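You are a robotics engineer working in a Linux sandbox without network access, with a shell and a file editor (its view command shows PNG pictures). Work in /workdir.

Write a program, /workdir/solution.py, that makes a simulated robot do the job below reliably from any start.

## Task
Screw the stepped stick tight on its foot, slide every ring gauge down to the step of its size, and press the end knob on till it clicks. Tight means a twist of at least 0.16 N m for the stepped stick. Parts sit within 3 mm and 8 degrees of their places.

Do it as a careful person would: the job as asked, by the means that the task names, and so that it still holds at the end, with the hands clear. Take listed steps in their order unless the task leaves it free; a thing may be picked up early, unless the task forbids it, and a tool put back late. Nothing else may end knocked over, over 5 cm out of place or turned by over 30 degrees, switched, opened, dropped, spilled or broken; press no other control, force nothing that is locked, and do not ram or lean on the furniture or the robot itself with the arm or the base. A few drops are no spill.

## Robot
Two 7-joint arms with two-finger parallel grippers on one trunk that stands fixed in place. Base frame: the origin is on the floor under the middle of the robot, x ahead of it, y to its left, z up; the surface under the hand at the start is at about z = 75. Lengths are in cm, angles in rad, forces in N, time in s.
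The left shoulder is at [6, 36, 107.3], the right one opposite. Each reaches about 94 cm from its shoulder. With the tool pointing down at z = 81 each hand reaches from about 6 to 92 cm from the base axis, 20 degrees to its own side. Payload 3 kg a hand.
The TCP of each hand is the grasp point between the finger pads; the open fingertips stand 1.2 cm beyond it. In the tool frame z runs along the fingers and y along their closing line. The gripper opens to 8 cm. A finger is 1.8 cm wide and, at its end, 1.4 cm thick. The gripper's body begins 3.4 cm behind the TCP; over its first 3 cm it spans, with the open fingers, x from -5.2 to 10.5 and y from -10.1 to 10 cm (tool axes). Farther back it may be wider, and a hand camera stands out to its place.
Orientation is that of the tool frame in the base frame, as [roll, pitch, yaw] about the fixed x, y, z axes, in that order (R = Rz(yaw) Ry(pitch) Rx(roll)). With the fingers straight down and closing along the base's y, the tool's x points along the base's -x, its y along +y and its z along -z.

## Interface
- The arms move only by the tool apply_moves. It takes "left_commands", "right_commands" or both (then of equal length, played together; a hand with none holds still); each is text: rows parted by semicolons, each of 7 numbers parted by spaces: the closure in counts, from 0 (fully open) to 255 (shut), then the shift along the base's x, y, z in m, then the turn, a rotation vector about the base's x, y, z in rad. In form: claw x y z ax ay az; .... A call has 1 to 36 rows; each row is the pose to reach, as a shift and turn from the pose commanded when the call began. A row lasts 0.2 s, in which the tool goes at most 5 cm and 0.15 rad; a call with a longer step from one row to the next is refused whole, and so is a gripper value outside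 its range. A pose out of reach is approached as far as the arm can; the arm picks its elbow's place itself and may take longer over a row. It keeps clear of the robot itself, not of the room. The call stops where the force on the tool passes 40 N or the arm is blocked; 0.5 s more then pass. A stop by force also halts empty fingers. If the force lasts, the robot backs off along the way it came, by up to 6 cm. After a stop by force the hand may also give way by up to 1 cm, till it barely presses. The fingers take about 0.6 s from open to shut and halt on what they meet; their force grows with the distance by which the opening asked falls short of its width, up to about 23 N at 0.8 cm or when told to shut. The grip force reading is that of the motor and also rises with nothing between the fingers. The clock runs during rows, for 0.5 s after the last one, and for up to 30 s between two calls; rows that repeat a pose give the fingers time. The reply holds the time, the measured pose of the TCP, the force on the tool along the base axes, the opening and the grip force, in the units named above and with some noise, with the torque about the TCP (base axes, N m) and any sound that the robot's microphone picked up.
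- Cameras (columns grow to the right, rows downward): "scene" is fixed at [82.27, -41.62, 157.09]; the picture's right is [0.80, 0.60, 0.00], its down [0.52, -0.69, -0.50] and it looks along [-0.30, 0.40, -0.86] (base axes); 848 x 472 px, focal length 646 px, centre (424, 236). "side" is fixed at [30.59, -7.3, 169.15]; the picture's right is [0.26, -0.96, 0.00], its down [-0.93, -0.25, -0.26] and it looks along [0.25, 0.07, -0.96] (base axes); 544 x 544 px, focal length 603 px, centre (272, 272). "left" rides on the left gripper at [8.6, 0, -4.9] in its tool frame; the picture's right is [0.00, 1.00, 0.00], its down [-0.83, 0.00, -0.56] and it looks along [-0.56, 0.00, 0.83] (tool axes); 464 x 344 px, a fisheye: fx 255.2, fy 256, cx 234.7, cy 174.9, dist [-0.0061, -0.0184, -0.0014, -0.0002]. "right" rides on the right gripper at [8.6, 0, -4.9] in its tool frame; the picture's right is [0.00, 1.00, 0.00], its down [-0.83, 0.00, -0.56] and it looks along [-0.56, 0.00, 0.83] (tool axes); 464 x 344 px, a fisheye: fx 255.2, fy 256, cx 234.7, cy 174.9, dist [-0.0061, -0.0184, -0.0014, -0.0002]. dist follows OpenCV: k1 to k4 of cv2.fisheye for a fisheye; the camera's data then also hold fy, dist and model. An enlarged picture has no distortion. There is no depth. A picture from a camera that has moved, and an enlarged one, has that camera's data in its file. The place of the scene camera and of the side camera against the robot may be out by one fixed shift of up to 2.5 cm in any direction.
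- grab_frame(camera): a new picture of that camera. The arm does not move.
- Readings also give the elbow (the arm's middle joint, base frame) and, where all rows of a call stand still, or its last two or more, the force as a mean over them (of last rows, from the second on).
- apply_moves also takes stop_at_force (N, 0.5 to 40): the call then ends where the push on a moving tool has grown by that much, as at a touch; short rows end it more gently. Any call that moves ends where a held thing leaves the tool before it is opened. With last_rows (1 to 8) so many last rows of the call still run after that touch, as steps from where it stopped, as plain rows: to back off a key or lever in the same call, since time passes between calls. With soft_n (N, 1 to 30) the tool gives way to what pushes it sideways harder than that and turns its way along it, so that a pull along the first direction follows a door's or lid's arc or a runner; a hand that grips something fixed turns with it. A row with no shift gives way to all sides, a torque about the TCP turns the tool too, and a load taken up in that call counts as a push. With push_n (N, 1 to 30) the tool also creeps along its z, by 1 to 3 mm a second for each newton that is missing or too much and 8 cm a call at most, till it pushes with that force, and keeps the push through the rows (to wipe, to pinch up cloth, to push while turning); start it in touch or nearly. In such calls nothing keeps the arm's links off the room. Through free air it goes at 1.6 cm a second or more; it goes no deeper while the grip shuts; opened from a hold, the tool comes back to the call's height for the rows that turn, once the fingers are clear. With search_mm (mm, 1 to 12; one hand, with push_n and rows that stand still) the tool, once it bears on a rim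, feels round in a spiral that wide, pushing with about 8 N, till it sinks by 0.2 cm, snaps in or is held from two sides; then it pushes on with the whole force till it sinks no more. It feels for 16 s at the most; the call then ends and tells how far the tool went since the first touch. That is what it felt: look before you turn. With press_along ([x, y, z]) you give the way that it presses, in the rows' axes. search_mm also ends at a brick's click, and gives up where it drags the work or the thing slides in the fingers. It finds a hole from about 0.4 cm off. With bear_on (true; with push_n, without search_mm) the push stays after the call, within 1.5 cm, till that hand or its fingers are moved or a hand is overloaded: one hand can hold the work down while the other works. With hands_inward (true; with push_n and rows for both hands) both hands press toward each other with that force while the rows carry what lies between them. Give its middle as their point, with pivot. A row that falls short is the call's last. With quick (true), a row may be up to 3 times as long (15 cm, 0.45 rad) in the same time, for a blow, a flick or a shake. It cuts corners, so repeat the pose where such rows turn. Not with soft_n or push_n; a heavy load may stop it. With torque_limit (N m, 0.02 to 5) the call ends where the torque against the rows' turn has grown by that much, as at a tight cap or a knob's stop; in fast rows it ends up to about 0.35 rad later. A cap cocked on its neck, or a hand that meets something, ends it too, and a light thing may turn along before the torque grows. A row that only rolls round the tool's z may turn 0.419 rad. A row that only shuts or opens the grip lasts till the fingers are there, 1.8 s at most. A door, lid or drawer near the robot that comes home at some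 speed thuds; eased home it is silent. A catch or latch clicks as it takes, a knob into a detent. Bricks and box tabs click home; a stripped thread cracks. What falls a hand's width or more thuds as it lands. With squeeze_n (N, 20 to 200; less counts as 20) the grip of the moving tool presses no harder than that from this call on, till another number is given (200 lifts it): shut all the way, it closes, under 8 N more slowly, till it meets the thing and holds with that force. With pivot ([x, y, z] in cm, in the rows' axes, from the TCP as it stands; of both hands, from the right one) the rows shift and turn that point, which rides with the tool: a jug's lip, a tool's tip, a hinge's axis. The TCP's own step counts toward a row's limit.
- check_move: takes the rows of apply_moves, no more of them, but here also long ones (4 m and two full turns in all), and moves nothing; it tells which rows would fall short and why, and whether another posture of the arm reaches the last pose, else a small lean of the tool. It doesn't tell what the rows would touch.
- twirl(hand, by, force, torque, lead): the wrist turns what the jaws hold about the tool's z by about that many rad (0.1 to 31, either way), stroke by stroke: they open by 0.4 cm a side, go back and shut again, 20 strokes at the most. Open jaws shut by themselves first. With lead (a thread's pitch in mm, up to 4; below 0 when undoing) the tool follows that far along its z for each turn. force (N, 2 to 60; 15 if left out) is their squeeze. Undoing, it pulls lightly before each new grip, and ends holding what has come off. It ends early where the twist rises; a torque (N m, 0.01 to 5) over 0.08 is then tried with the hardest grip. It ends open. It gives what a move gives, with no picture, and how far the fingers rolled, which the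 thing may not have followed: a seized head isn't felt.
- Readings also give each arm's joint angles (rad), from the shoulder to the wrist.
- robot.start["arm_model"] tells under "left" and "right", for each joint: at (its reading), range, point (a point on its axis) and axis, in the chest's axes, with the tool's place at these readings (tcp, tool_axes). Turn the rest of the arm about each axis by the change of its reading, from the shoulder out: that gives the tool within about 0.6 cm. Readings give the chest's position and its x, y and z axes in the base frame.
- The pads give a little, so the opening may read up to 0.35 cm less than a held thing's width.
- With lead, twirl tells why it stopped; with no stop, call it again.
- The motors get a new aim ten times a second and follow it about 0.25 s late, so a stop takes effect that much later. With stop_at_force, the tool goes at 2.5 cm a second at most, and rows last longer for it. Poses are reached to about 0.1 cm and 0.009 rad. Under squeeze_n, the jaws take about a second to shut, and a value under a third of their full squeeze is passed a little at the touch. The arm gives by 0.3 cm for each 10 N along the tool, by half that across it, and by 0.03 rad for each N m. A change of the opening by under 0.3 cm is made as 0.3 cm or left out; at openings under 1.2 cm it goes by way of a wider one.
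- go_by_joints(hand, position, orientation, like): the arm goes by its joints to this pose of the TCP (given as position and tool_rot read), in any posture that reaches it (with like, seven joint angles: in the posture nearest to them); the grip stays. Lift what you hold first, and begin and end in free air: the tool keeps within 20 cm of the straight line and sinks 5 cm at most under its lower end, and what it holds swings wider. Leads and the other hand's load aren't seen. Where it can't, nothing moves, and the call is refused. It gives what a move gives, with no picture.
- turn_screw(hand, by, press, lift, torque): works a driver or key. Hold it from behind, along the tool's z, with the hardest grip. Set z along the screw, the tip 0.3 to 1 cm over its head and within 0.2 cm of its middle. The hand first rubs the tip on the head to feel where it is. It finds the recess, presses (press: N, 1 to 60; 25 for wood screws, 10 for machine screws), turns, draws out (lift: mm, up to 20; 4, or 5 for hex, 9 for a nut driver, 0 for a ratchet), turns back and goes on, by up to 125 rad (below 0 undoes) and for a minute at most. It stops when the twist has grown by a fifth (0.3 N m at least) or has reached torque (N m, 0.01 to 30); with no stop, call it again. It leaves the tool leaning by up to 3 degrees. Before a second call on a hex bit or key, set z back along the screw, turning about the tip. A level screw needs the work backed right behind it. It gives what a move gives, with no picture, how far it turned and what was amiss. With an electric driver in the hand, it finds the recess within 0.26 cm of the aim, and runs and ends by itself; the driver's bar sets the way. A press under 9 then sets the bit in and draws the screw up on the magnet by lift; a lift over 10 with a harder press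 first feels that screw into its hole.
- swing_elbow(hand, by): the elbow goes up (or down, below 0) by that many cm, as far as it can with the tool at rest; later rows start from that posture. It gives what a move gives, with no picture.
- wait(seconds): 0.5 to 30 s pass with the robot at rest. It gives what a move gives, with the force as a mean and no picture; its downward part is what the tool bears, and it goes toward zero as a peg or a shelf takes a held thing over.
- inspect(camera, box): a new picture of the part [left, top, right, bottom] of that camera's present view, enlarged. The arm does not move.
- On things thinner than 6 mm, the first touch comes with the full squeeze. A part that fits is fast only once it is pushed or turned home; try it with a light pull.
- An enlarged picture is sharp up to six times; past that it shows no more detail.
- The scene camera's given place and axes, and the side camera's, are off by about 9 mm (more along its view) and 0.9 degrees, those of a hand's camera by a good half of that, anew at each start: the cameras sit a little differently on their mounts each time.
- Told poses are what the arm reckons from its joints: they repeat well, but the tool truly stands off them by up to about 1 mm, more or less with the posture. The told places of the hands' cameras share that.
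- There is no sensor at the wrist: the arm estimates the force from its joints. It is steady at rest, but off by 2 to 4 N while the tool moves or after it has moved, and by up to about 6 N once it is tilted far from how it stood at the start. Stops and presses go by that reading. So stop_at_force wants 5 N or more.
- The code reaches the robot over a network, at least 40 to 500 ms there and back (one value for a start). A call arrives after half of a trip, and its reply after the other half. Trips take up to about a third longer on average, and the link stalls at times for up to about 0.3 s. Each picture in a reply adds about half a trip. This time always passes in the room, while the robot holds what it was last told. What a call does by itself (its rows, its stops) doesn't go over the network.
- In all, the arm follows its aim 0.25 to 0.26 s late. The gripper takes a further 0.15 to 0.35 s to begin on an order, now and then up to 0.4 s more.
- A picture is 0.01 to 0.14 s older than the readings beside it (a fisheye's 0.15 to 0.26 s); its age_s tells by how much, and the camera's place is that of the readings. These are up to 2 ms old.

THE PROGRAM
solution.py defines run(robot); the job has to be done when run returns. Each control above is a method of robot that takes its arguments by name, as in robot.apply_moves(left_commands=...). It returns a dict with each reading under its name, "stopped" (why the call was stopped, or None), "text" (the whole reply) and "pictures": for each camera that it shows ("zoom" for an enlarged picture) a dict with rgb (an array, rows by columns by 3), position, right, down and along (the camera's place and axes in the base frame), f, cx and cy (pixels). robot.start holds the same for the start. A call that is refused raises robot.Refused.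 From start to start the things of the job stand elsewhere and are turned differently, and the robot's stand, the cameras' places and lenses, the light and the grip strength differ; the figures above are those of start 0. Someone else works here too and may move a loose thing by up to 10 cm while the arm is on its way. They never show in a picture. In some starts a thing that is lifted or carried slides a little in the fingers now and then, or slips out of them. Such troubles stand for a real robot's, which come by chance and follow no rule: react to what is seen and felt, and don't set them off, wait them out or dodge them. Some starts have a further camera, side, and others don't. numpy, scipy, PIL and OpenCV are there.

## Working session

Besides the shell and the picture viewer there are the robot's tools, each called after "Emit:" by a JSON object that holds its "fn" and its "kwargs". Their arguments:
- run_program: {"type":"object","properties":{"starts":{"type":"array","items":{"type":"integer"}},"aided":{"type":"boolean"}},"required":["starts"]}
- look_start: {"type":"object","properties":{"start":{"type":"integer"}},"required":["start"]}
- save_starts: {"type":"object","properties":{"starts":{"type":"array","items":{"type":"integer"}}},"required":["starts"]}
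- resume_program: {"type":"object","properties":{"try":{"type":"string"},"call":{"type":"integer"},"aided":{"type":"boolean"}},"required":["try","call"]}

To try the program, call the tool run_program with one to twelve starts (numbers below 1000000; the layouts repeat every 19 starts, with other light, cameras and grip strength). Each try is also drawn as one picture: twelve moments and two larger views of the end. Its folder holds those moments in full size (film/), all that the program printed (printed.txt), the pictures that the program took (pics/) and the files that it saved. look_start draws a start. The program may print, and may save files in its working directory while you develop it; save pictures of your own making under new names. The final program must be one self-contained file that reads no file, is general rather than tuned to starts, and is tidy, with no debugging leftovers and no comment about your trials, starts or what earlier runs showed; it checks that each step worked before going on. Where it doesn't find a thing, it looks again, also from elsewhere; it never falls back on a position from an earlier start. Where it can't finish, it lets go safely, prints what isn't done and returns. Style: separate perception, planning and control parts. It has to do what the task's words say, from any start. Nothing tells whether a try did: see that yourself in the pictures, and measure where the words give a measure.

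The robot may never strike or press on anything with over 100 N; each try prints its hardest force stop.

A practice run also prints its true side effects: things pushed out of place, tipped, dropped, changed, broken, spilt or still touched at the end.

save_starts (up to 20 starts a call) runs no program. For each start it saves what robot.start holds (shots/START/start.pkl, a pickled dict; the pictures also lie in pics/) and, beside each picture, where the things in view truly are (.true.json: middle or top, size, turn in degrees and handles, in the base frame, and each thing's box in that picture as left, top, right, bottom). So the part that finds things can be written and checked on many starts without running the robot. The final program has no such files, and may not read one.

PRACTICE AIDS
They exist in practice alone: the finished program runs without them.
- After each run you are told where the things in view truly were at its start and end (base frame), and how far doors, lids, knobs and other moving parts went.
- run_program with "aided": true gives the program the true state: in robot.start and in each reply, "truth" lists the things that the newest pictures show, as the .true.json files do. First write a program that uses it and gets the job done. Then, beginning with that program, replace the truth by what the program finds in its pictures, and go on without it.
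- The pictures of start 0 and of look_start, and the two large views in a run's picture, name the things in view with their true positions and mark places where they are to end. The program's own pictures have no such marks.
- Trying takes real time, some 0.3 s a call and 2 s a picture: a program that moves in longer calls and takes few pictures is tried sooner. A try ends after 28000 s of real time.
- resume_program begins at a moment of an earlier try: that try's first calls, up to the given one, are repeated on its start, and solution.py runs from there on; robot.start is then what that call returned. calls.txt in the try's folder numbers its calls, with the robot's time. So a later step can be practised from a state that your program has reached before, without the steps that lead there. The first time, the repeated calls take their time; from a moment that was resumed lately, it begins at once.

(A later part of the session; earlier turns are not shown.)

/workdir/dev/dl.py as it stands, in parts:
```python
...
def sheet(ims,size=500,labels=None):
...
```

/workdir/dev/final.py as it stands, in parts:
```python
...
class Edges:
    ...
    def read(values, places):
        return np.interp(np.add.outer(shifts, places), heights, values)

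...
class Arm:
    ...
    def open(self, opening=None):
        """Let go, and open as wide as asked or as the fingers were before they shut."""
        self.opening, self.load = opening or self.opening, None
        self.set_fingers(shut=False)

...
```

Emit:
{"fn": "run_program", "kwargs": {"starts": [399015,399005,399008,399012]}}

```text
start 399015: the program ran to its end; ended at 812 s after 365 calls; force stops 0; side effects: none; picture: runs/072_start399015/film.png
truly, at the start (base frame, cm): blue ring gauge middle [59.7, -1.8, 75.4], turned 92.0 degrees; orange ring gauge middle [64.7, -33.4, 76.3], turned -157.0 degrees; green ring gauge middle [57.3, -43.1, 75.4], turned 114.0 degrees; purple ring gauge middle [44.7, -22.7, 75.4], turned 125.0 degrees; yellow ring gauge middle [61.2, -16.2, 76.0], turned -110.0 degrees; red ring gauge middle [46.2, -3.8, 75.4], turned -151.0 degrees; teal ring gauge middle [75.8, -19.0, 75.4], turned 10.0 degrees; stepped stick middle [78.2, -3.9, 76.2], turned 147.0 degrees; end knob middle [72.4, -22.8, 75.9], turned 105.0 degrees; stick board middle [63.5, 8.5, 76.0], turned -90.0 degrees; gauge board middle [59.7, -24.9, 75.8], turned -92.0 degrees; crucible middle [64.6, 28.3, 76.8], turned -80.0 degrees; crucible carriage middle [55.0, 28.0, 75.9], turned -93.0 degrees; gauge leaflet middle [91.1, -4.9, 88.3], turned -88.0 degrees; plaster flask middle [64.5, 37.0, 78.3], turned -90.0 degrees; flask chock middle [64.5, 37.0, 76.2], turned -90.0 degrees
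truly, at the end (base frame, cm): blue ring gauge middle [65.5, -8.5, 78.9], turned 94.0 degrees; orange ring gauge middle [65.5, -8.5, 80.4], turned -66.0 degrees; green ring gauge middle [65.5, -8.5, 82.0], turned 134.0 degrees; purple ring gauge middle [65.5, -8.5, 83.6], turned 3.0 degrees; yellow ring gauge middle [65.5, -8.5, 85.2], turned -101.0 degrees; red ring gauge middle [65.5, -8.5, 86.8], turned -138.0 degrees; teal ring gauge middle [65.5, -8.5, 88.4], turned 20.0 degrees; stepped stick middle [65.5, -8.5, 83.6], turned 136.0 degrees; end knob middle [65.5, -8.5, 90.6], turned 115.0 degrees; flask cradle middle [55.0, 36.5, 76.3], turned -86.0 degrees
Done: the stick is tight, and the rings and the knob are on.

start 399005: the program ran to its end; ended at 890 s after 410 calls; force stops 0; side effects: none; picture: runs/072_start399005/film.png
truly, at the start (base frame, cm): blue ring gauge middle [57.1, 2.7, 75.4], turned -17.0 degrees; orange ring gauge middle [72.5, -40.6, 75.4], turned 87.0 degrees; green ring gauge middle [63.7, 0.9, 75.4], turned -71.0 degrees; purple ring gauge middle [52.2, -16.5, 76.0], turned 53.0 degrees; yellow ring gauge middle [75.1, -4.2, 75.4], turned -142.0 degrees; red ring gauge middle [75.2, -14.4, 75.4], turned -32.0 degrees; teal ring gauge middle [56.9, -9.3, 75.4], turned -115.0 degrees; stepped stick middle [53.5, 17.0, 76.7], turned -44.0 degrees; end knob middle [69.2, -1.7, 75.9], turned -115.0 degrees; gauge board middle [60.4, -24.8, 75.8], turned -89.0 degrees; crucible carriage middle [55.0, 28.0, 75.9], turned -93.0 degrees; crucible middle [64.6, 28.3, 76.8], turned -80.0 degrees; plaster flask middle [64.5, 37.0, 78.3], turned -90.0 degrees; flask cradle middle [55.0, 36.5, 76.3], turned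 -86.0 degrees; stick board middle [61.3, 10.8, 76.0], turned -84.0 degrees; flask chock middle [64.5, 37.0, 76.2], turned -90.0 degrees
truly, at the end (base frame, cm): blue ring gauge middle [65.5, -8.5, 78.9], turned -96.0 degrees; orange ring gauge middle [65.5, -8.5, 80.4], turned 34.0 degrees; green ring gauge middle [65.5, -8.5, 82.0], turned -92.0 degrees; purple ring gauge middle [65.5, -8.5, 83.6], turned -15.0 degrees; yellow ring gauge middle [65.5, -8.5, 85.2], turned -145.0 degrees; red ring gauge middle [65.5, -8.5, 86.8], turned -28.0 degrees; teal ring gauge middle [65.5, -8.5, 88.4], turned -96.0 degrees; stepped stick middle [65.5, -8.5, 83.6], turned -50.0 degrees; end knob middle [65.5, -8.5, 90.6], turned -120.0 degrees; flask cradle middle [55.0, 36.5, 76.3], turned -86.0 degrees
Setback: the left arm was stopped: stopped in row 11 (left hand): the held thing left the tool; the commanded pose is now the measured one.
Done: the stick is tight, and the rings and the knob are on.

start 399008: the program ran to its end; ended at 1155 s after 524 calls; force stops 0; side effects: none; picture: runs/072_start399008/film.png
truly, at the start (base frame, cm): blue ring gauge middle [73.1, -27.4, 75.4], turned 6.0 degrees; orange ring gauge middle [76.0, 0.3, 75.4], turned -138.0 degrees; green ring gauge middle [54.0, -3.2, 75.4], turned -10.0 degrees; purple ring gauge middle [48.9, -27.2, 75.4], turned 62.0 degrees; yellow ring gauge middle [51.5, -9.4, 75.4], turned -133.0 degrees; red ring gauge middle [61.5, -31.3, 75.4], turned -23.0 degrees; teal ring gauge middle [73.4, 14.9, 75.4], turned -24.0 degrees; stepped stick middle [60.3, 16.0, 76.2], turned 49.0 degrees; end knob middle [49.9, 8.9, 76.9], turned 40.0 degrees; stick board middle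 [54.9, 9.5, 76.0], turned -119.0 degrees; crucible carriage middle [55.0, 38.0, 75.9], turned -93.0 degrees; crucible middle [64.6, 38.3, 76.8], turned -80.0 degrees; gauge board middle [63.5, -15.5, 75.8], turned -90.0 degrees; flask cradle middle [55.0, 46.5, 76.3], turned -86.0 degrees; plaster flask middle [64.5, 47.0, 78.3], turned -90.0 degrees; flask chock middle [64.5, 47.0, 76.2], turned -90.0 degrees
truly, at the end (base frame, cm): blue ring gauge middle [65.5, 1.5, 78.9], turned -44.0 degrees; orange ring gauge middle [65.5, 1.5, 80.4], turned -143.0 degrees; green ring gauge middle [65.5, 1.5, 82.0], turned 10.0 degrees; purple ring gauge middle [65.5, 1.5, 83.6], turned 24.0 degrees; yellow ring gauge middle [65.5, 1.5, 85.2], turned -92.0 degrees; red ring gauge middle [65.5, 1.5, 86.8], turned -54.0 degrees; teal ring gauge middle [65.5, 1.5, 88.4], turned -45.0 degrees; stepped stick middle [65.5, 1.5, 83.6], turned -71.0 degrees; end knob middle [65.5, 1.5, 90.6], turned 20.0 degrees; crucible carriage middle [55.0, 38.0, 75.9], turned -93.0 degrees
Setback: the orange ring gauge is not where it was.
Setback: the right arm finds no way.
Setback: the right arm finds no way.
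Setback: the left arm was stopped: stopped in row 4 (left hand): the held thing left the tool; the commanded pose is now the measured one.
Done: the stick is tight, and the rings and the knob are on.

start 399012: the program ran to its end; ended at 1111 s after 462 calls; force stops 0; side effects: none; picture: runs/072_start399012/film.png
truly, at the start (base frame, cm): blue ring gauge middle [66.5, 6.3, 76.1], turned 175.0 degrees; orange ring gauge middle [50.0, 3.4, 75.4], turned 65.0 degrees; green ring gauge middle [59.2, 9.4, 75.4], turned 53.0 degrees; purple ring gauge middle [75.6, 0.2, 75.4], turned -164.0 degrees; yellow ring gauge middle [75.6, 6.7, 75.4], turned -48.0 degrees; red ring gauge middle [78.3, -13.9, 76.0], turned -149.0 degrees; teal ring gauge middle [47.2, -11.8, 75.4], turned -96.0 degrees; stepped stick middle [58.5, -9.0, 76.2], turned 39.0 degrees; end knob middle [52.7, 17.4, 75.9], turned 46.0 degrees; crucible carriage middle [55.0, 38.0, 75.9], turned -93.0 degrees; gauge board middle [68.7, -20.2, 75.8], turned -99.0 degrees; crucible middle [64.6, 38.3, 76.8], turned -80.0 degrees; stick board middle [63.5, 18.5, 76.0], turned -90.0 degrees; plaster flask middle [64.5, 47.0, 78.3], turned -90.0 degrees; flask cradle middle [55.0, 46.5, 76.3], turned -86.0 degrees; flask chock middle [64.5, 47.0, 76.2], turned -90.0 degrees
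truly, at the end (base frame, cm): blue ring gauge middle [65.5, 1.5, 78.9], turned 137.0 degrees; orange ring gauge middle [65.5, 1.5, 80.4], turned 51.0 degrees; green ring gauge middle [65.5, 1.5, 82.0], turned 33.0 degrees; purple ring gauge middle [65.5, 1.5, 83.6], turned -166.0 degrees; yellow ring gauge middle [65.5, 1.5, 85.2], turned -45.0 degrees; red ring gauge middle [65.5, 1.5, 86.8], turned -115.0 degrees; teal ring gauge middle [65.5, 1.5, 88.4], turned -55.0 degrees; stepped stick middle [65.5, 1.5, 83.6], turned 152.0 degrees; end knob middle [65.5, 1.5, 90.6], turned 47.0 degrees; crucible carriage middle [55.0, 38.0, 75.9], turned -93.0 degrees
Setback: the right arm was stopped: stopped in row 9 (right hand): the held thing left the tool; the commanded pose is now the measured one.
Done: the stick is tight, and the rings and the knob are on.
```

```bash
cd /workdir/runs; grep -n "go_by_joints" 072_start399008/calls.txt | tr '\n' ';'
```

```text
28:28 35.8 s go_by_joints;31:31 41.7 s go_by_joints;80:80 103.2 s go_by_joints;142:142 226.1 s go_by_joints;184:184 310.3 s go_by_joints;186:186 316.3 s go_by_joints;248:248 571.6 s go_by_joints;271:271 630.1 s go_by_joints;294:294 682.1 s go_by_joints;339:339 786.3 s go_by_joints;340:340 787.4 s go_by_joints;382:382 873.7 s go_by_joints;383:383 875.3 s go_by_joints;384:384 876.8 s go_by_joints;385:385 878.6 s go_by_joints;386:386 880.3 s go_by_joints;387:387 881.9 s go_by_joints;410:410 917.1 s go_by_joints;462:462 1019.3 s go_by_joints;524:524 1154.4 s go_by_joints;
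```

Emit:
{"fn": "run_program", "kwargs": {"starts": [399013,399016,399017,399018]}}

```text
start 399013: the program ran to its end; ended at 941 s after 438 calls; force stops 0; side effects: none; picture: runs/073_start399013/film.png
truly, at the start (base frame, cm): blue ring gauge middle [77.0, -5.6, 75.4], turned 173.0 degrees; orange ring gauge middle [70.0, -12.8, 76.4], turned 10.0 degrees; green ring gauge middle [42.9, -0.8, 75.4], turned 46.0 degrees; purple ring gauge middle [74.3, 5.8, 75.4], turned 39.0 degrees; yellow ring gauge middle [58.7, -21.4, 75.4], turned 93.0 degrees; red ring gauge middle [46.7, 9.5, 75.4], turned 70.0 degrees; teal ring gauge middle [47.7, -8.9, 75.4], turned 127.0 degrees; stepped stick middle [76.3, 14.3, 76.2], turned -134.0 degrees; end knob middle [61.8, 18.7, 76.9], turned -155.0 degrees; stick board middle [61.1, 21.6, 76.0], turned -102.0 degrees; crucible carriage middle [55.0, 43.0, 75.9], turned -93.0 degrees; gauge board middle [65.1, -7.7, 75.8], turned -91.0 degrees; crucible middle [64.6, 43.3, 76.8], turned -80.0 degrees; flask cradle middle [55.0, 51.5, 76.3], turned -86.0 degrees; plaster flask middle [64.5, 52.0, 78.3], turned -90.0 degrees; flask chock middle [64.5, 52.0, 76.2], turned -90.0 degrees
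truly, at the end (base frame, cm): blue ring gauge middle [65.5, 6.5, 78.9], turned 155.0 degrees; orange ring gauge middle [65.5, 6.5, 80.4], turned 50.0 degrees; green ring gauge middle [65.5, 6.5, 82.0], turned 76.0 degrees; purple ring gauge middle [65.5, 6.5, 83.6], turned 150.0 degrees; yellow ring gauge middle [65.5, 6.5, 85.2], turned 42.0 degrees; red ring gauge middle [65.5, 6.5, 86.8], turned 50.0 degrees; teal ring gauge middle [65.5, 6.5, 88.4], turned 144.0 degrees; stepped stick middle [65.5, 6.5, 83.6], turned -45.0 degrees; end knob middle [65.5, 6.5, 90.6], turned -155.0 degrees; crucible carriage middle [55.0, 43.0, 75.9], turned -93.0 degrees
Setback: the green ring gauge is not where it was.
Done: the stick is tight, and the rings and the knob are on.

start 399016: the program ran to its end; ended at 836 s after 405 calls; force stops 0; side effects: none; picture: runs/073_start399016/film.png
truly, at the start (base frame, cm): blue ring gauge middle [51.5, -3.6, 75.4], turned -159.0 degrees; orange ring gauge middle [76.0, 14.6, 75.4], turned 71.0 degrees; green ring gauge middle [75.3, 4.1, 75.4], turned 173.0 degrees; purple ring gauge middle [68.6, 10.9, 75.9], turned -81.0 degrees; yellow ring gauge middle [77.0, 19.5, 75.4], turned 48.0 degrees; red ring gauge middle [42.8, -11.5, 75.4], turned 117.0 degrees; teal ring gauge middle [61.5, 4.6, 76.2], turned -12.0 degrees; stepped stick middle [50.0, 11.0, 76.2], turned 138.0 degrees; end knob middle [62.2, 15.0, 75.9], turned 171.0 degrees; gauge board middle [63.5, -10.5, 75.8], turned -90.0 degrees; stick board middle [63.5, 23.5, 76.0], turned -90.0 degrees; crucible carriage middle [55.0, 43.0, 75.9], turned -93.0 degrees; crucible middle [64.6, 43.3, 76.8], turned -80.0 degrees; gauge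 leaflet middle [90.8, 5.3, 88.3], turned -91.0 degrees; flask cradle middle [55.0, 51.5, 76.3], turned -86.0 degrees; plaster flask middle [64.5, 52.0, 78.3], turned -90.0 degrees
truly, at the end (base frame, cm): blue ring gauge middle [65.5, 6.5, 78.9], turned -139.0 degrees; orange ring gauge middle [65.5, 6.5, 80.4], turned 52.0 degrees; green ring gauge middle [65.5, 6.5, 82.0], turned 174.0 degrees; purple ring gauge middle [65.5, 6.5, 83.6], turned -14.0 degrees; yellow ring gauge middle [65.5, 6.5, 85.2], turned 38.0 degrees; red ring gauge middle [65.5, 6.5, 86.8], turned 151.0 degrees; teal ring gauge middle [65.5, 6.5, 88.4], turned -42.0 degrees; stepped stick middle [65.5, 6.5, 83.6], turned -10.0 degrees; end knob middle [65.5, 6.5, 90.6], turned 180.0 degrees; crucible carriage middle [55.0, 43.0, 75.9], turned -93.0 degrees
Done: the stick is tight, and the rings and the knob are on.

start 399017: the program ran to its end; ended at 1252 s after 531 calls; force stops 0; side effects: none; picture: runs/073_start399017/film.png
truly, at the start (base frame, cm): blue ring gauge middle [78.2, -17.7, 76.4], turned -89.0 degrees; orange ring gauge middle [79.1, -7.8, 75.4], turned 74.0 degrees; green ring gauge middle [71.6, -12.9, 76.1], turned 97.0 degrees; purple ring gauge middle [61.9, -29.0, 76.1], turned 85.0 degrees; yellow ring gauge middle [72.3, -19.3, 76.4], turned 12.0 degrees; red ring gauge middle [64.0, -8.6, 75.4], turned 93.0 degrees; teal ring gauge middle [49.9, -17.7, 75.4], turned -69.0 degrees; stepped stick middle [59.7, 2.0, 76.2], turned 110.0 degrees; end knob middle [79.1, 2.2, 75.9], turned -123.0 degrees; stick board middle [68.5, 13.5, 76.0], turned -90.0 degrees; crucible carriage middle [60.0, 33.0, 75.9], turned -93.0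 degrees; crucible middle [69.6, 33.3, 76.8], turned -80.0 degrees; flask cradle middle [60.0, 41.5, 76.3], turned -86.0 degrees; plaster flask middle [69.5, 42.0, 78.3], turned -90.0 degrees; flask chock middle [69.5, 42.0, 76.2], turned -90.0 degrees; gauge board middle [70.3, -21.5, 75.8], turned -94.0 degrees
truly, at the end (base frame, cm): blue ring gauge middle [70.5, -3.5, 78.9], turned -78.0 degrees; orange ring gauge middle [70.5, -3.5, 80.4], turned 113.0 degrees; green ring gauge middle [70.5, -3.5, 82.0], turned 40.0 degrees; purple ring gauge middle [70.5, -3.5, 83.6], turned -121.0 degrees; yellow ring gauge middle [70.5, -3.5, 85.2], turned 71.0 degrees; red ring gauge middle [70.5, -3.5, 86.8], turned 40.0 degrees; teal ring gauge middle [70.5, -3.5, 88.4], turned -118.0 degrees; stepped stick middle [70.5, -3.5, 83.6], turned -80.0 degrees; end knob middle [70.5, -3.5, 90.6], turned -132.0 degrees
Setback: the left arm was stopped: stopped in row 7 (left hand): the held thing left the tool; the commanded pose is now the measured one.
Setback: the orange ring gauge is not where it was.
Done: the stick is tight, and the rings and the knob are on.

start 399018: the program ran to its end; ended at 1259 s after 514 calls; force stops 0; side effects: none; picture: runs/073_start399018/film.png
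truly, at the start (base frame, cm): blue ring gauge middle [52.9, -27.1, 75.4], turned 31.0 degrees; orange ring gauge middle [79.5, 1.6, 75.4], turned 4.0 degrees; green ring gauge middle [65.3, -16.9, 76.4], turned 29.0 degrees; purple ring gauge middle [59.1, -5.3, 75.4], turned -164.0 degrees; yellow ring gauge middle [75.4, -31.8, 76.4], turned -156.0 degrees; red ring gauge middle [64.6, -0.4, 75.4], turned 105.0 degrees; teal ring gauge middle [72.8, -40.8, 75.4], turned -94.0 degrees; stepped stick middle [74.0, -7.7, 77.2], turned -38.0 degrees; end knob middle [67.6, -5.6, 76.9], turned 27.0 degrees; stick board middle [68.5, 8.5, 76.0], turned -90.0 degrees; crucible carriage middle [60.0, 28.0, 75.9], turned -93.0 degrees; crucible middle [69.6, 28.3, 76.8], turned -80.0 degrees; gauge board middle [71.4, -24.1, 75.8], turned -98.0 degrees; flask cradle middle [60.0, 36.5, 76.3], turned -86.0 degrees; plaster flask middle [69.5, 37.0, 78.3], turned -90.0 degrees
truly, at the end (base frame, cm): blue ring gauge middle [70.5, -8.5, 78.9], turned -39.0 degrees; orange ring gauge middle [70.5, -8.5, 80.4], turned 2.0 degrees; green ring gauge middle [70.5, -8.5, 82.0], turned 47.0 degrees; purple ring gauge middle [70.5, -8.5, 83.6], turned 130.0 degrees; yellow ring gauge middle [70.5, -8.5, 85.2], turned 156.0 degrees; red ring gauge middle [70.5, -8.5, 86.8], turned 144.0 degrees; teal ring gauge middle [70.5, -8.5, 88.4], turned -114.0 degrees; stepped stick middle [70.5, -8.5, 83.6], turned 174.0 degrees; end knob middle [70.5, -8.5, 90.6], turned 105.0 degrees
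Setback: the right arm was stopped: stopped in row 10 (right hand): the held thing left the tool; the commanded pose is now the measured one.
Setback: the knob is not on the stick.
Done: the stick is tight, and the rings and the knob are on.
```

Emit:
{"fn": "run_program", "kwargs": {"starts": [399000,399002,399006,399014]}}

```text
start 399000: the program ran to its end; ended at 983 s after 486 calls; force stops 0; side effects: none; picture: runs/074_start399000/film.png
truly, at the start (base frame, cm): blue ring gauge middle [50.5, -13.8, 75.4], turned -95.0 degrees; orange ring gauge middle [49.8, 3.5, 75.4], turned -21.0 degrees; green ring gauge middle [73.9, -21.5, 75.4], turned -85.0 degrees; purple ring gauge middle [59.6, 3.8, 75.4], turned -52.0 degrees; yellow ring gauge middle [74.7, -12.7, 75.4], turned 111.0 degrees; red ring gauge middle [67.7, 1.2, 76.0], turned -16.0 degrees; teal ring gauge middle [57.2, -5.3, 75.4], turned 13.0 degrees; stepped stick middle [67.3, 21.9, 76.6], turned 115.0 degrees; end knob middle [72.0, 8.5, 75.9], turned 79.0 degrees; stick board middle [60.7, 15.8, 76.0], turned -90.0 degrees; crucible middle [64.6, 33.3, 76.8], turned -80.0 degrees; gauge board middle [63.5, -20.5, 75.8], turned -90.0 degrees; crucible carriage middle [55.0, 33.0, 75.9], turned -93.0 degrees; plaster flask middle [64.5, 42.0, 78.3], turned -90.0 degrees; flask chock middle [64.5, 42.0, 76.2], turned -90.0 degrees; flask cradle middle [55.0, 41.5, 76.3], turned -86.0 degrees
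truly, at the end (base frame, cm): blue ring gauge middle [65.5, -3.5, 78.9], turned -71.0 degrees; orange ring gauge middle [65.5, -3.5, 80.4], turned -44.0 degrees; green ring gauge middle [65.5, -3.5, 82.0], turned -55.0 degrees; purple ring gauge middle [65.5, -3.5, 83.6], turned -81.0 degrees; yellow ring gauge middle [65.5, -3.5, 85.2], turned 119.0 degrees; red ring gauge middle [65.5, -3.5, 86.8], turned -7.0 degrees; teal ring gauge middle [65.5, -3.5, 88.4], turned 43.0 degrees; stepped stick middle [65.5, -3.5, 83.6], turned 20.0 degrees; end knob middle [65.5, -3.5, 90.6], turned -176.0 degrees; flask cradle middle [55.0, 41.5, 76.3], turned -86.0 degrees; crucible carriage middle [55.0, 33.0, 75.9], turned -93.0 degrees
Setback: the right arm was stopped: stopped in row 5 (right hand): the held thing left the tool; the commanded pose is now the measured one.
Setback: the yellow ring gauge is not where it was.
Done: the stick is tight, and the rings and the knob are on.

start 399002: the program ran to its end; ended at 1055 s after 483 calls; force stops 0; side effects: none; picture: runs/074_start399002/film.png
truly, at the start (base frame, cm): blue ring gauge middle [48.9, 3.9, 75.4], turned -106.0 degrees; orange ring gauge middle [63.9, -21.1, 76.4], turned 163.0 degrees; green ring gauge middle [58.3, -31.8, 75.4], turned -121.0 degrees; purple ring gauge middle [70.2, -12.3, 75.4], turned 136.0 degrees; yellow ring gauge middle [70.7, -19.9, 75.4], turned 144.0 degrees; red ring gauge middle [38.9, -13.5, 75.4], turned -41.0 degrees; teal ring gauge middle [69.7, 7.3, 75.4], turned 27.0 degrees; stepped stick middle [72.0, 3.5, 76.2], turned 97.0 degrees; end knob middle [65.9, 3.7, 75.9], turned -160.0 degrees; gauge board middle [57.3, -17.3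, 75.8], turned -80.0 degrees; stick board middle [58.5, 13.5, 76.0], turned -90.0 degrees; crucible middle [59.6, 33.3, 76.8], turned -80.0 degrees; crucible carriage middle [50.0, 33.0, 75.9], turned -93.0 degrees; gauge leaflet middle [87.0, 0.6, 88.3], turned -89.0 degrees; plaster flask middle [59.5, 42.0, 78.3], turned -90.0 degrees; flask chock middle [59.5, 42.0, 76.2], turned -90.0 degrees
truly, at the end (base frame, cm): blue ring gauge middle [60.5, -3.5, 78.9], turned -136.0 degrees; orange ring gauge middle [60.5, -3.5, 80.4], turned 80.0 degrees; green ring gauge middle [60.5, -3.5, 82.0], turned 162.0 degrees; purple ring gauge middle [60.5, -3.5, 83.6], turned 72.0 degrees; yellow ring gauge middle [60.5, -3.5, 85.2], turned 101.0 degrees; red ring gauge middle [60.5, -3.5, 86.8], turned 18.0 degrees; teal ring gauge middle [60.5, -3.5, 88.4], turned 79.0 degrees; stepped stick middle [60.5, -3.5, 83.6], turned 151.0 degrees; end knob middle [60.5, -3.5, 90.6], turned -177.0 degrees; flask cradle middle [50.0, 41.5, 76.3], turned -86.0 degrees; crucible carriage middle [50.0, 33.0, 75.9], turned -93.0 degrees; plaster flask middle [59.5, 42.0, 78.3], turned -90.0 degrees; crucible middle [59.6, 33.3, 76.8], turned -80.0 degrees
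Setback: the right arm was stopped: stopped in row 7 (right hand): the held thing left the tool; the commanded pose is now the measured one.
Setback: the right arm finds no way.
Setback: the right arm finds no way.
Done: the stick is tight, and the rings and the knob are on.

start 399006: the program ran to its end; ended at 835 s after 374 calls; force stops 0; side effects: none; picture: runs/074_start399006/film.png
truly, at the start (base frame, cm): blue ring gauge middle [58.3, 6.8, 75.4], turned -35.0 degrees; orange ring gauge middle [58.2, 13.4, 75.4], turned -80.0 degrees; green ring gauge middle [77.3, 14.8, 75.4], turned -111.0 degrees; purple ring gauge middle [49.6, 4.7, 75.4], turned 177.0 degrees; yellow ring gauge middle [65.3, -1.0, 75.4], turned -29.0 degrees; red ring gauge middle [69.6, -5.4, 75.9], turned 2.0 degrees; teal ring gauge middle [63.4, 12.9, 75.4], turned -29.0 degrees; stepped stick middle [57.6, 30.3, 76.6], turned -77.0 degrees; end knob middle [63.8, 32.9, 75.9], turned -40.0 degrees; crucible carriage middle [60.0, 43.0, 75.9], turned -93.0 degrees; gauge board middle [71.3, -14.6, 75.8], turned -91.0 degrees; crucible middle [69.6, 43.3, 76.8], turned -80.0 degrees; flask cradle middle [60.0, 51.5, 76.3], turned -86.0 degrees; stick board middle [65.5, 23.2, 76.0], turned -79.0 degrees; plaster flask middle [69.5, 52.0, 78.3], turned -90.0 degrees; flask chock middle [69.5, 52.0, 76.2], turned -90.0 degrees
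truly, at the end (base frame, cm): blue ring gauge middle [70.5, 6.5, 78.9], turned -54.0 degrees; orange ring gauge middle [70.5, 6.5, 80.4], turned -10.0 degrees; green ring gauge middle [70.5, 6.5, 82.0], turned -42.0 degrees; purple ring gauge middle [70.5, 6.5, 83.6], turned 147.0 degrees; yellow ring gauge middle [70.5, 6.5, 85.2], turned -9.0 degrees; red ring gauge middle [70.5, 6.5, 86.8], turned 131.0 degrees; teal ring gauge middle [70.5, 6.5, 88.4], turned -68.0 degrees; stepped stick middle [70.5, 6.5, 83.6], turned -18.0 degrees; end knob middle [70.5, 6.5, 90.6], turned 30.0 degrees
Done: the stick is tight, and the rings and the knob are on.

start 399014: the program ran to its end; ended at 787 s after 388 calls; force stops 0; side effects: none; picture: runs/074_start399014/film.png
truly, at the start (base frame, cm): blue ring gauge middle [60.0, -15.1, 75.4], turned -137.0 degrees; orange ring gauge middle [73.8, 8.1, 75.4], turned 38.0 degrees; green ring gauge middle [64.4, -6.5, 75.4], turned -60.0 degrees; purple ring gauge middle [80.0, -21.3, 76.4], turned -50.0 degrees; yellow ring gauge middle [67.7, -12.4, 76.0], turned 78.0 degrees; red ring gauge middle [65.7, 8.4, 75.4], turned 36.0 degrees; teal ring gauge middle [61.8, -0.4, 75.4], turned -94.0 degrees; stepped stick middle [79.5, 4.6, 76.7], turned -20.0 degrees; end knob middle [89.0, 10.7, 75.9], turned -109.0 degrees; stick board middle [73.5, 18.5, 76.0], turned -90.0 degrees; gauge board middle [76.4, -20.5, 75.8], turned -94.0 degrees; crucible carriage middle [65.0, 38.0, 75.9], turned -93.0 degrees; crucible middle [74.6, 38.3, 76.8], turned -80.0 degrees; plaster flask middle [74.5, 47.0, 78.3], turned -90.0 degrees; flask cradle middle [65.0, 46.5, 76.3], turned -86.0 degrees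; flask chock middle [74.5, 47.0, 76.2], turned -90.0 degrees
truly, at the end (base frame, cm): blue ring gauge middle [75.5, 1.5, 78.9], turned 171.0 degrees; orange ring gauge middle [75.5, 1.5, 80.4], turned -4.0 degrees; green ring gauge middle [75.5, 1.5, 82.0], turned -24.0 degrees; purple ring gauge middle [75.5, 1.5, 83.6], turned -21.0 degrees; yellow ring gauge middle [75.5, 1.5, 85.2], turned 162.0 degrees; red ring gauge middle [75.5, 1.5, 86.8], turned 5.0 degrees; teal ring gauge middle [75.5, 1.5, 88.4], turned -63.0 degrees; stepped stick middle [75.5, 1.5, 83.6], turned -30.0 degrees; end knob middle [75.5, 1.5, 90.6], turned -108.0 degrees
Done: the stick is tight, and the rings and the knob are on.
```

```bash
cd /workdir/runs; grep -n "go_by_joints" 074_start399002/calls.txt | cut -d: -f2 | tr '\n' ';'; echo; sed -n 405,514p 073_start399018/calls.txt | awk '{printf "%s:%s:%s ",$1,$2,substr($4,1,5)}'; echo; ls 073_start399018/pics | grep png | tail -48 | tr '\n' ' '
```

```text
29 36.8 s go_by_joints;80 102.4 s go_by_joints;198 493.1 s go_by_joints;239 557.3 s go_by_joints;303 682.6 s go_by_joints;325 729.4 s go_by_joints;326 731.7 s go_by_joints;327 733.3 s go_by_joints;328 734.8 s go_by_joints;329 736.4 s go_by_joints;330 738.0 s go_by_joints;357 774.5 s go_by_joints;440 962.7 s go_by_joints;483 1054.4 s go_by_joints;
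405:998.4:apply 406:999.8:wait 407:1000.2:inspe 408:1002.5:apply 409:1003.9:wait 410:1004.3:inspe 411:1005.9:apply 412:1007.7:apply 413:1025.2:apply 414:1026.7:apply 415:1028.2:wait 416:1028.6:inspe 417:1030.6:apply 418:1032.0:wait 419:1032.6:inspe 420:1034.1:apply 421:1035.6:apply 422:1053.2:apply 423:1054.8:apply 424:1056.2:wait 425:1056.5:inspe 426:1058.5:apply 427:1059.9:wait 428:1060.3:inspe 429:1061.9:apply 430:1063.4:apply 431:1078.6:apply 432:1080.5:apply 433:1081.0:check 434:1086.9:apply 435:1088.9:apply 436:1089.4:inspe 437:1091.0:wait 438:1092.6:apply 439:1094.1:apply 440:1094.5:check 441:1098.0:apply 442:1099.6:apply 443:1100.1:inspe 444:1100.8:check 445:1107.3:apply 446:1109.2:apply 447:1109.6:inspe 448:1110.2:inspe 449:1110.8:inspe 450:1111.4:inspe 451:1112.0:inspe 452:1113.2:inspe 453:1113.8:inspe 454:1114.4:inspe 455:1115.0:inspe 456:1117.3:apply 457:1117.8:check 458:1124.5:apply 459:1126.8:apply 460:1127.3:check 461:1134.0:apply 462:1136.4:apply 463:1138.3:apply 464:1138.7:inspe 465:1139.4:inspe 466:1140.0:inspe 467:1140.6:inspe 468:1141.2:inspe 469:1142.4:inspe 470:1143.1:inspe 471:1143.7:inspe 472:1144.3:inspe 473:1146.5:apply 474:1161.8:check 475:1168.6:apply 476:1170.9:apply 477:1171.4:check 478:1177.8:apply 479:1179.9:apply 480:1180.4:inspe 481:1183.0:apply 482:1185.9:apply 483:1187.9:apply 484:1189.6:apply 485:1190.1:check 486:1193.9:apply 487:1196.5:apply 488:1198.4:apply 489:1200.3:apply 490:1200.8:inspe 491:1202.9:check 492:1210.9:apply 493:1213.6:apply 494:1215.3:apply 495:1215.7:inspe 496:1218.3:apply 497:1221.3:apply 498:1223.2:apply 499:1224.8:apply 500:1225.4:check 501:1231.6:apply 502:1233.1:wait 503:1233.5:inspe 504:1235.2:apply 505:1236.7:apply 506:1241.3:apply 507:1243.2:apply 508:1243.8:check 509:1250.2:apply 510:1252.0:apply 511:1252.3:inspe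 512:1253.0:check 513:1257.7:apply 514:1259.1:go_by 
332_zoom.png 340_zoom.png 348_zoom.png 356_zoom.png 361_zoom.png 370_zoom.png 377_zoom.png 382_zoom.png 392_zoom.png 399_zoom.png 403_zoom.png 412_zoom.png 419_zoom.png 424_zoom.png 435_zoom.png 442_zoom.png 446_zoom.png 455_zoom.png 458_zoom.png 464_zoom.png 467_zoom.png 474_zoom.png 477_zoom.png 485_zoom.png 492_zoom.png 497_zoom.png 498_zoom.png 499_zoom.png 500_zoom.png 501_zoom.png 502_zoom.png 503_zoom.png 504_zoom.png 505_zoom.png 514_zoom.png 515_zoom.png 516_zoom.png 517_zoom.png 518_zoom.png 519_zoom.png 520_zoom.png 521_zoom.png 522_zoom.png 531_zoom.png 541_zoom.png 546_zoom.png 555_zoom.png 563_zoom.png 
```

View /workdir/runs/073_start399018/film.png

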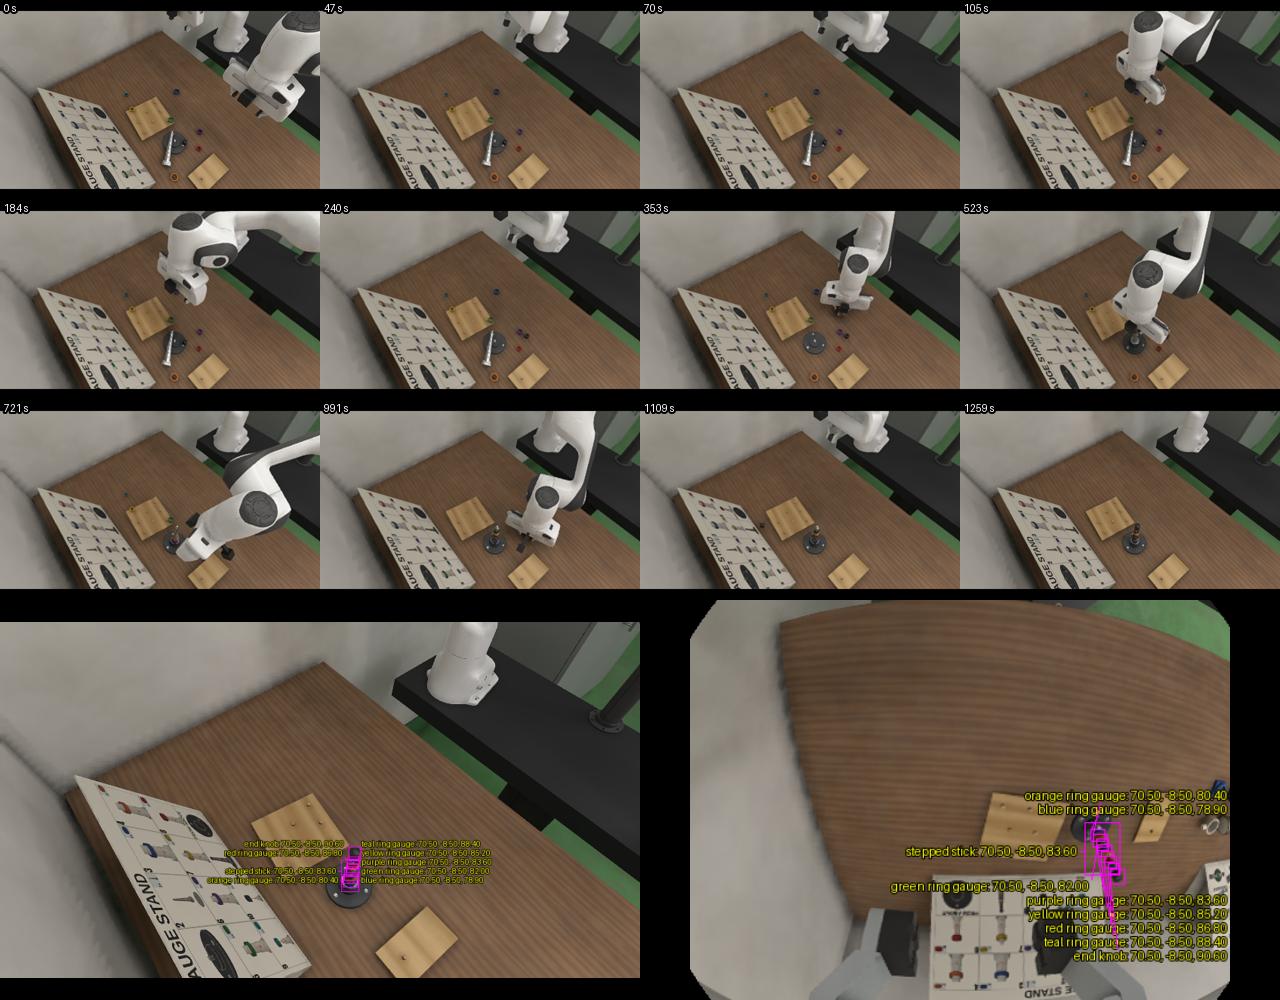

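```bash
cd /workdir/dev; cat > n3.py <<'E'
exec(open('dl.py').read())
P='/workdir/runs/073_start399018/pics/'
fs=sorted(f for f in os.listdir(P) if f.endswith('png'))
pick=[f for f in fs if int(f[:3]) in (419,424,435,442,446,455,458,464,467,474,477,485,531,541,546,555,563)]
sheet([cv2.imread(P+f) for f in pick],300,pick)
E
python3 n3.py
```

```text
(no output)
```

View /workdir/tmp/sheet.png

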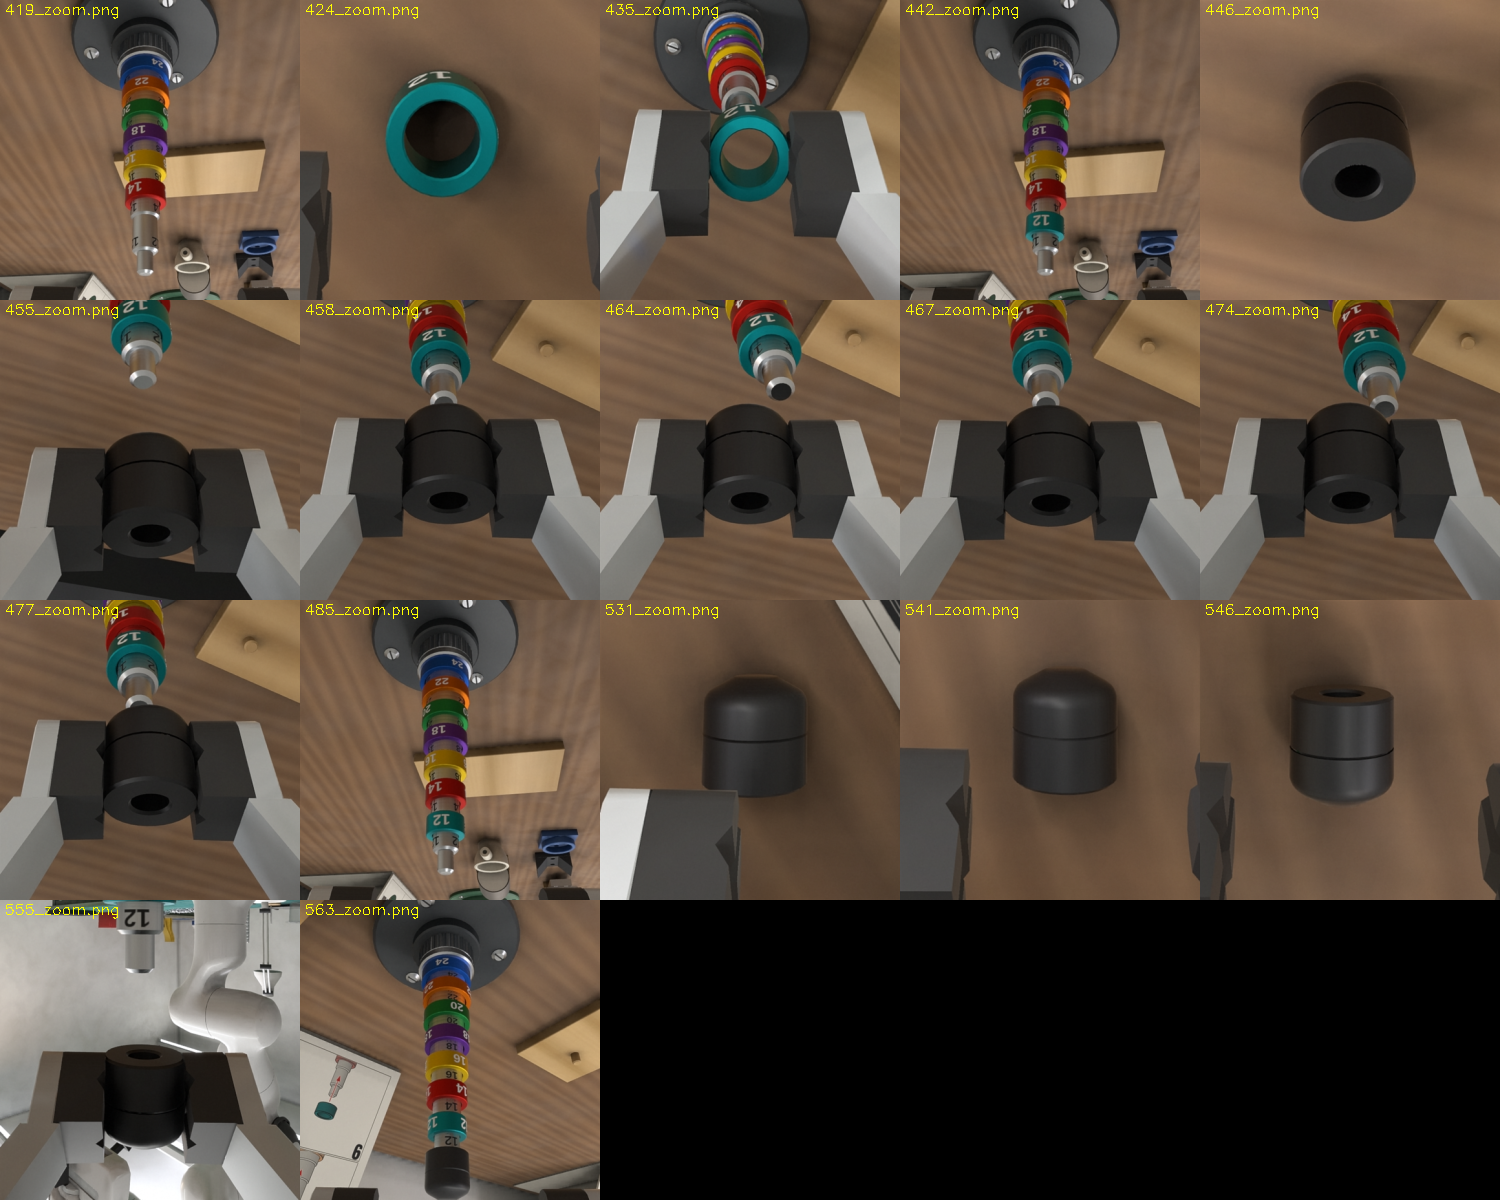

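```bash
cd /workdir/dev; cat p5_fit.py
```

```text
# ======================================================================================================
# Perception: fitting a part to the edges in pictures
# ======================================================================================================

@dataclass
class Edges:
    """Points of a part (in its own frame) with the picture's edges found for them."""
    view: View
    local: np.ndarray
    pixels: np.ndarray
    normals: np.ndarray
    scale: float
    sought: int

    def misses(self, frame, camera):
        """How far each point lies from its edge, in cm at the part."""
        shown = self.view.project(frame.to_world(self.local), camera)
        return np.sum((shown - self.pixels) * self.normals, axis=1) / self.scale


def step_strength(view, shape, lines):
    """Along rows of pixels, but for three at each end: how much a place is like an edge, and its contrast."""
    colour = sample(smooth(view), lines)
    contrast = np.linalg.norm(colour[:, 4:-2] - colour[:, 2:-4], axis=-1)
    return contrast / (contrast + np.minimum(25, 0.25 * colour[:, 3:-3].max(axis=-1))), contrast


def outline_strength(view, shape, lines):
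    """The same for an edge beyond which the picture looks less like the part."""
    (strength, contrast), like = step_strength(view, shape, lines), sample(looks_like(view, shape), lines)
    return strength * np.clip(like[:, :-6] + like[:, 1:-5] - like[:, 5:-1] - like[:, 6:], 0, None) / 2, contrast


def shaded_rim_strength(view, shape, lines):
    """The same for a rim of a ring's face that is turned from the light, and may be darker than its sides."""
    strength, contrast = step_strength(view, shape, lines)
    return strength * sample(has_tint_of(view, shape), lines[:, :-6]) / 2, contrast


def groove_strength(view, shape, lines):
    """The same for a thin line, dark or bright, within the part."""
    light = np.log(sample(lightness(view), lines) + 0.05)
    before, after = light[:, :-6], light[:, 6:]
    line = np.clip(np.abs(light[:, 3:-3] - (before + after) / 2) - np.abs(after - before) / 2, 0, None)
    return line * sample(looks_dark(view), lines[:, 3:-3]), line


def features(part, eye):
    """What is to be sought of a part: points, the direction across the line at each, and how to tell that line."""
    shape = part.shape
    if shape is STICK and not part.lies:
        # Upright, its sides mirror the table; only the collar's top and the chamfers stand out.
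        rims = [(low, wide) for low, _, wide, narrow in shape.slabs if narrow < wide]
        yield *part.visible_rims(eye, rims), outline_strength
    elif shape.bore:
        face = shape.length if (eye - part.middle) @ part.axis > 0 else 0.0
        points, outward = part.silhouette(eye)
        far = np.abs((points - part.at(face)) @ part.axis) > 0.01
        yield points[far], outward[far], outline_strength
        yield (*part.visible_rims(eye, [(face, shape.radius), (face, shape.bore)]),
               shaded_rim_strength if abs(part.axis[2]) < 0.4 else outline_strength)
    else:
        yield *part.silhouette(eye), outline_strength
    if shape is KNOB:
        yield *part.visible_rims(eye, [(KNOB_GROOVE, KNOB.radius)], spacing=0.07), groove_strength


def find_edges(view, part, feature, reach, others):
    """Seek a feature in the picture within reach of each place where it is expected and no other part hides it."""
    camera, scale = view.pose, view.scale_at(part.middle)
    points, outward, strength = feature
    pixels = view.project(points, camera)
    normals = unit(view.project(points + 0.02 * outward, camera) - pixels)
    keep = view.inside(pixels, 4)
    for other in others:
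        keep &= ~other.hit_by(points, unit(camera.p - points))
    points, pixels, normals = points[keep], pixels[keep], normals[keep]
    if len(points) < 8:
        return None
    span = int(np.ceil(max(2.0, reach * scale)))
    offsets = np.arange(-span - 3, span + 4)
    score, contrast = strength(view, part.shape, pixels[:, None] + offsets[:, None] * normals[:, None])
    score = score * np.exp(-0.5 * (offsets[3:-3] / span) ** 2)
    best, rows = score.argmax(axis=1), np.arange(len(points))
    found = score[rows, best] > 0.04
    padded = np.pad(contrast, ((0, 0), (2, 2)))
    best = best + 1 + np.argmax([padded[rows, best + k] for k in (1, 2, 3)], axis=0)
    before, peak, after = (padded[rows, best + k] for k in (-1, 0, 1))
    fine = np.clip((after - before) / (2 * np.maximum(2 * peak - before - after, 1e-6)), -1, 1)
    pixels = pixels + (best - 2 - span + fine)[:, None] * normals
    return Edges(view, part.frame.to_local(points[found]), pixels[found], normals[found], scale, len(points))


def fit_part(part, views, reaches, freedom=(1, 1, 1, 0.5, 0.5), others=(), mount=None):
    """Move the part till it lies on the edges in all views, seeking them ever nearer (reaches).

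    freedom is how far each of its three shifts and two leans may be off (0: not at all). With a mount, the
    camera's error is fitted along. Gives the part, and the share of its expected edges that were met."""
    first, share = part, 0.0
    spread = np.concatenate([freedom, [0.5, 0.5, 1.0] + [0.012] * 3 if mount else np.zeros(6)])
    free = np.flatnonzero(spread)
    for reach in reaches:
        edges = [e for view in views for feature in features(part, view.pose.p)
                 if (e := find_edges(view, part, feature, reach, others))]
        if sum(len(e.pixels) for e in edges) < 10:
            return part, 0.0
        frame, middle, sideways = part.frame, part.middle, np.array(across(part.axis))
        so_far = np.concatenate([middle - first.middle, sideways @ (part.axis - first.axis),
                                 mount.error if mount else np.zeros(6)])

        def misses(change):
            lean = turn(np.cross(part.axis, change[3:5] @ sideways))
            moved = Pose(middle + change[:3] + lean @ (frame.p - middle), lean @ frame.R)
            return np.concatenate([e.misses(moved, e.view.mount.correct(e.view.told, change[5:])) for e in edges])

        miss = misses(np.zeros(11))
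        J = np.array([(misses(np.eye(11)[k] * 1e-4) - miss) / 1e-4 for k in free]).T
        grain = np.concatenate([np.full(len(e.pixels), max(0.012, 0.7 / e.scale)) for e in edges])
        step = np.zeros(len(free))
        for width in (1.0, 0.5, 0.3, 0.2, 0.2):
            noise = np.maximum(grain, reach * width)
            weight = 0.1 / (1 + ((miss + J @ step) / noise) ** 2) ** 2 / noise ** 2
            step = -np.linalg.solve(J.T @ (J * weight[:, None]) + np.diag(spread[free] ** -2.0),
                                    J.T @ (weight * miss) + so_far[free] / spread[free] ** 2)
        change = np.zeros(11)
        change[free] = step
        part = part.moved(change[:5])
        if mount:
            mount.error = mount.error + change[5:]
        share = np.sum(np.abs(miss + J @ step) < np.clip(2 * grain, 0.04, 0.1)) / sum(e.sought for e in edges)
    return part, float(share)


def marks_along(stick, view, heights):
    """At each height of a lying stick: how much it shows a line right across, a printed number, and metal."""
    toward = unit(np.cross(stick.axis, np.cross(view.pose.p - stick.middle, stick.axis)))
    front = turn(np.outer(np.linspace(-1.1, 1.1, 31), stick.axis)) @ toward
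    radii = np.interp(heights, *STICK.profile.T)
    pixels = view.project(stick.at(heights[:, None, None]) + radii[:, None, None] * front)
    light = np.log(sample(lightness(view), pixels) + 0.05)
    line = np.quantile(np.abs(light - ndimage.median_filter(light, (9, 1))), 0.45, axis=1)
    dark = np.sort(ndimage.grey_closing(light, (15, 1)) - light, axis=1)
    marks = (ndimage.gaussian_filter1d(ramp(line, 0, 0.1), 1.0),
             ndimage.uniform_filter1d(ramp(dark[:, -8:].mean(axis=1) - dark[:, 12], 0, 0.25), 9),
             sample(looks_metal(view), pixels[:, 7:-7]).mean(axis=1))
    return np.where(view.inside(pixels).all(axis=1), marks, np.nan)


def slide_to_shoulders(stick, views, reach):
    """Move a lying stick along its axis till its shoulders and the numbers under them lie where the views show them.

    Gives the stick, and how plainly these and both ends show there (0 to 1)."""
    heights, shifts = np.arange(-4.0, STICK.length + 4.0, 0.04), np.arange(-reach, reach, 0.04)
    shoulders = COLLAR + STEP * np.arange(1, STEP_COUNT + 1)

    def read(values, places):
        return np.interp(np.add.outer(shifts, places), heights, values)

    steps, ends = [], []
    for view in views:
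        line, number, metal = marks_along(stick, view, heights)
        steps.append(read(line, shoulders - 0.05) + read(number, shoulders - 0.36) - read(number, shoulders - 1.1))
        ends += [read(metal, [0.3, 0.8]) - read(metal, [-0.6, -1.1]),
                 read(metal, [13.2, 13.6]) - read(metal, [14.4, 14.9])]
    steps, ends = (np.ma.masked_invalid(np.hstack(rows)).mean(axis=1).filled(0) for rows in (steps, ends))
    score = np.clip(0.1 + 0.7 * steps, 0.05, None) * np.clip(0.3 + ends, 0.1, 1.0)
    return replace(stick, origin=stick.at(shifts[score.argmax()])), float(score.max())
```

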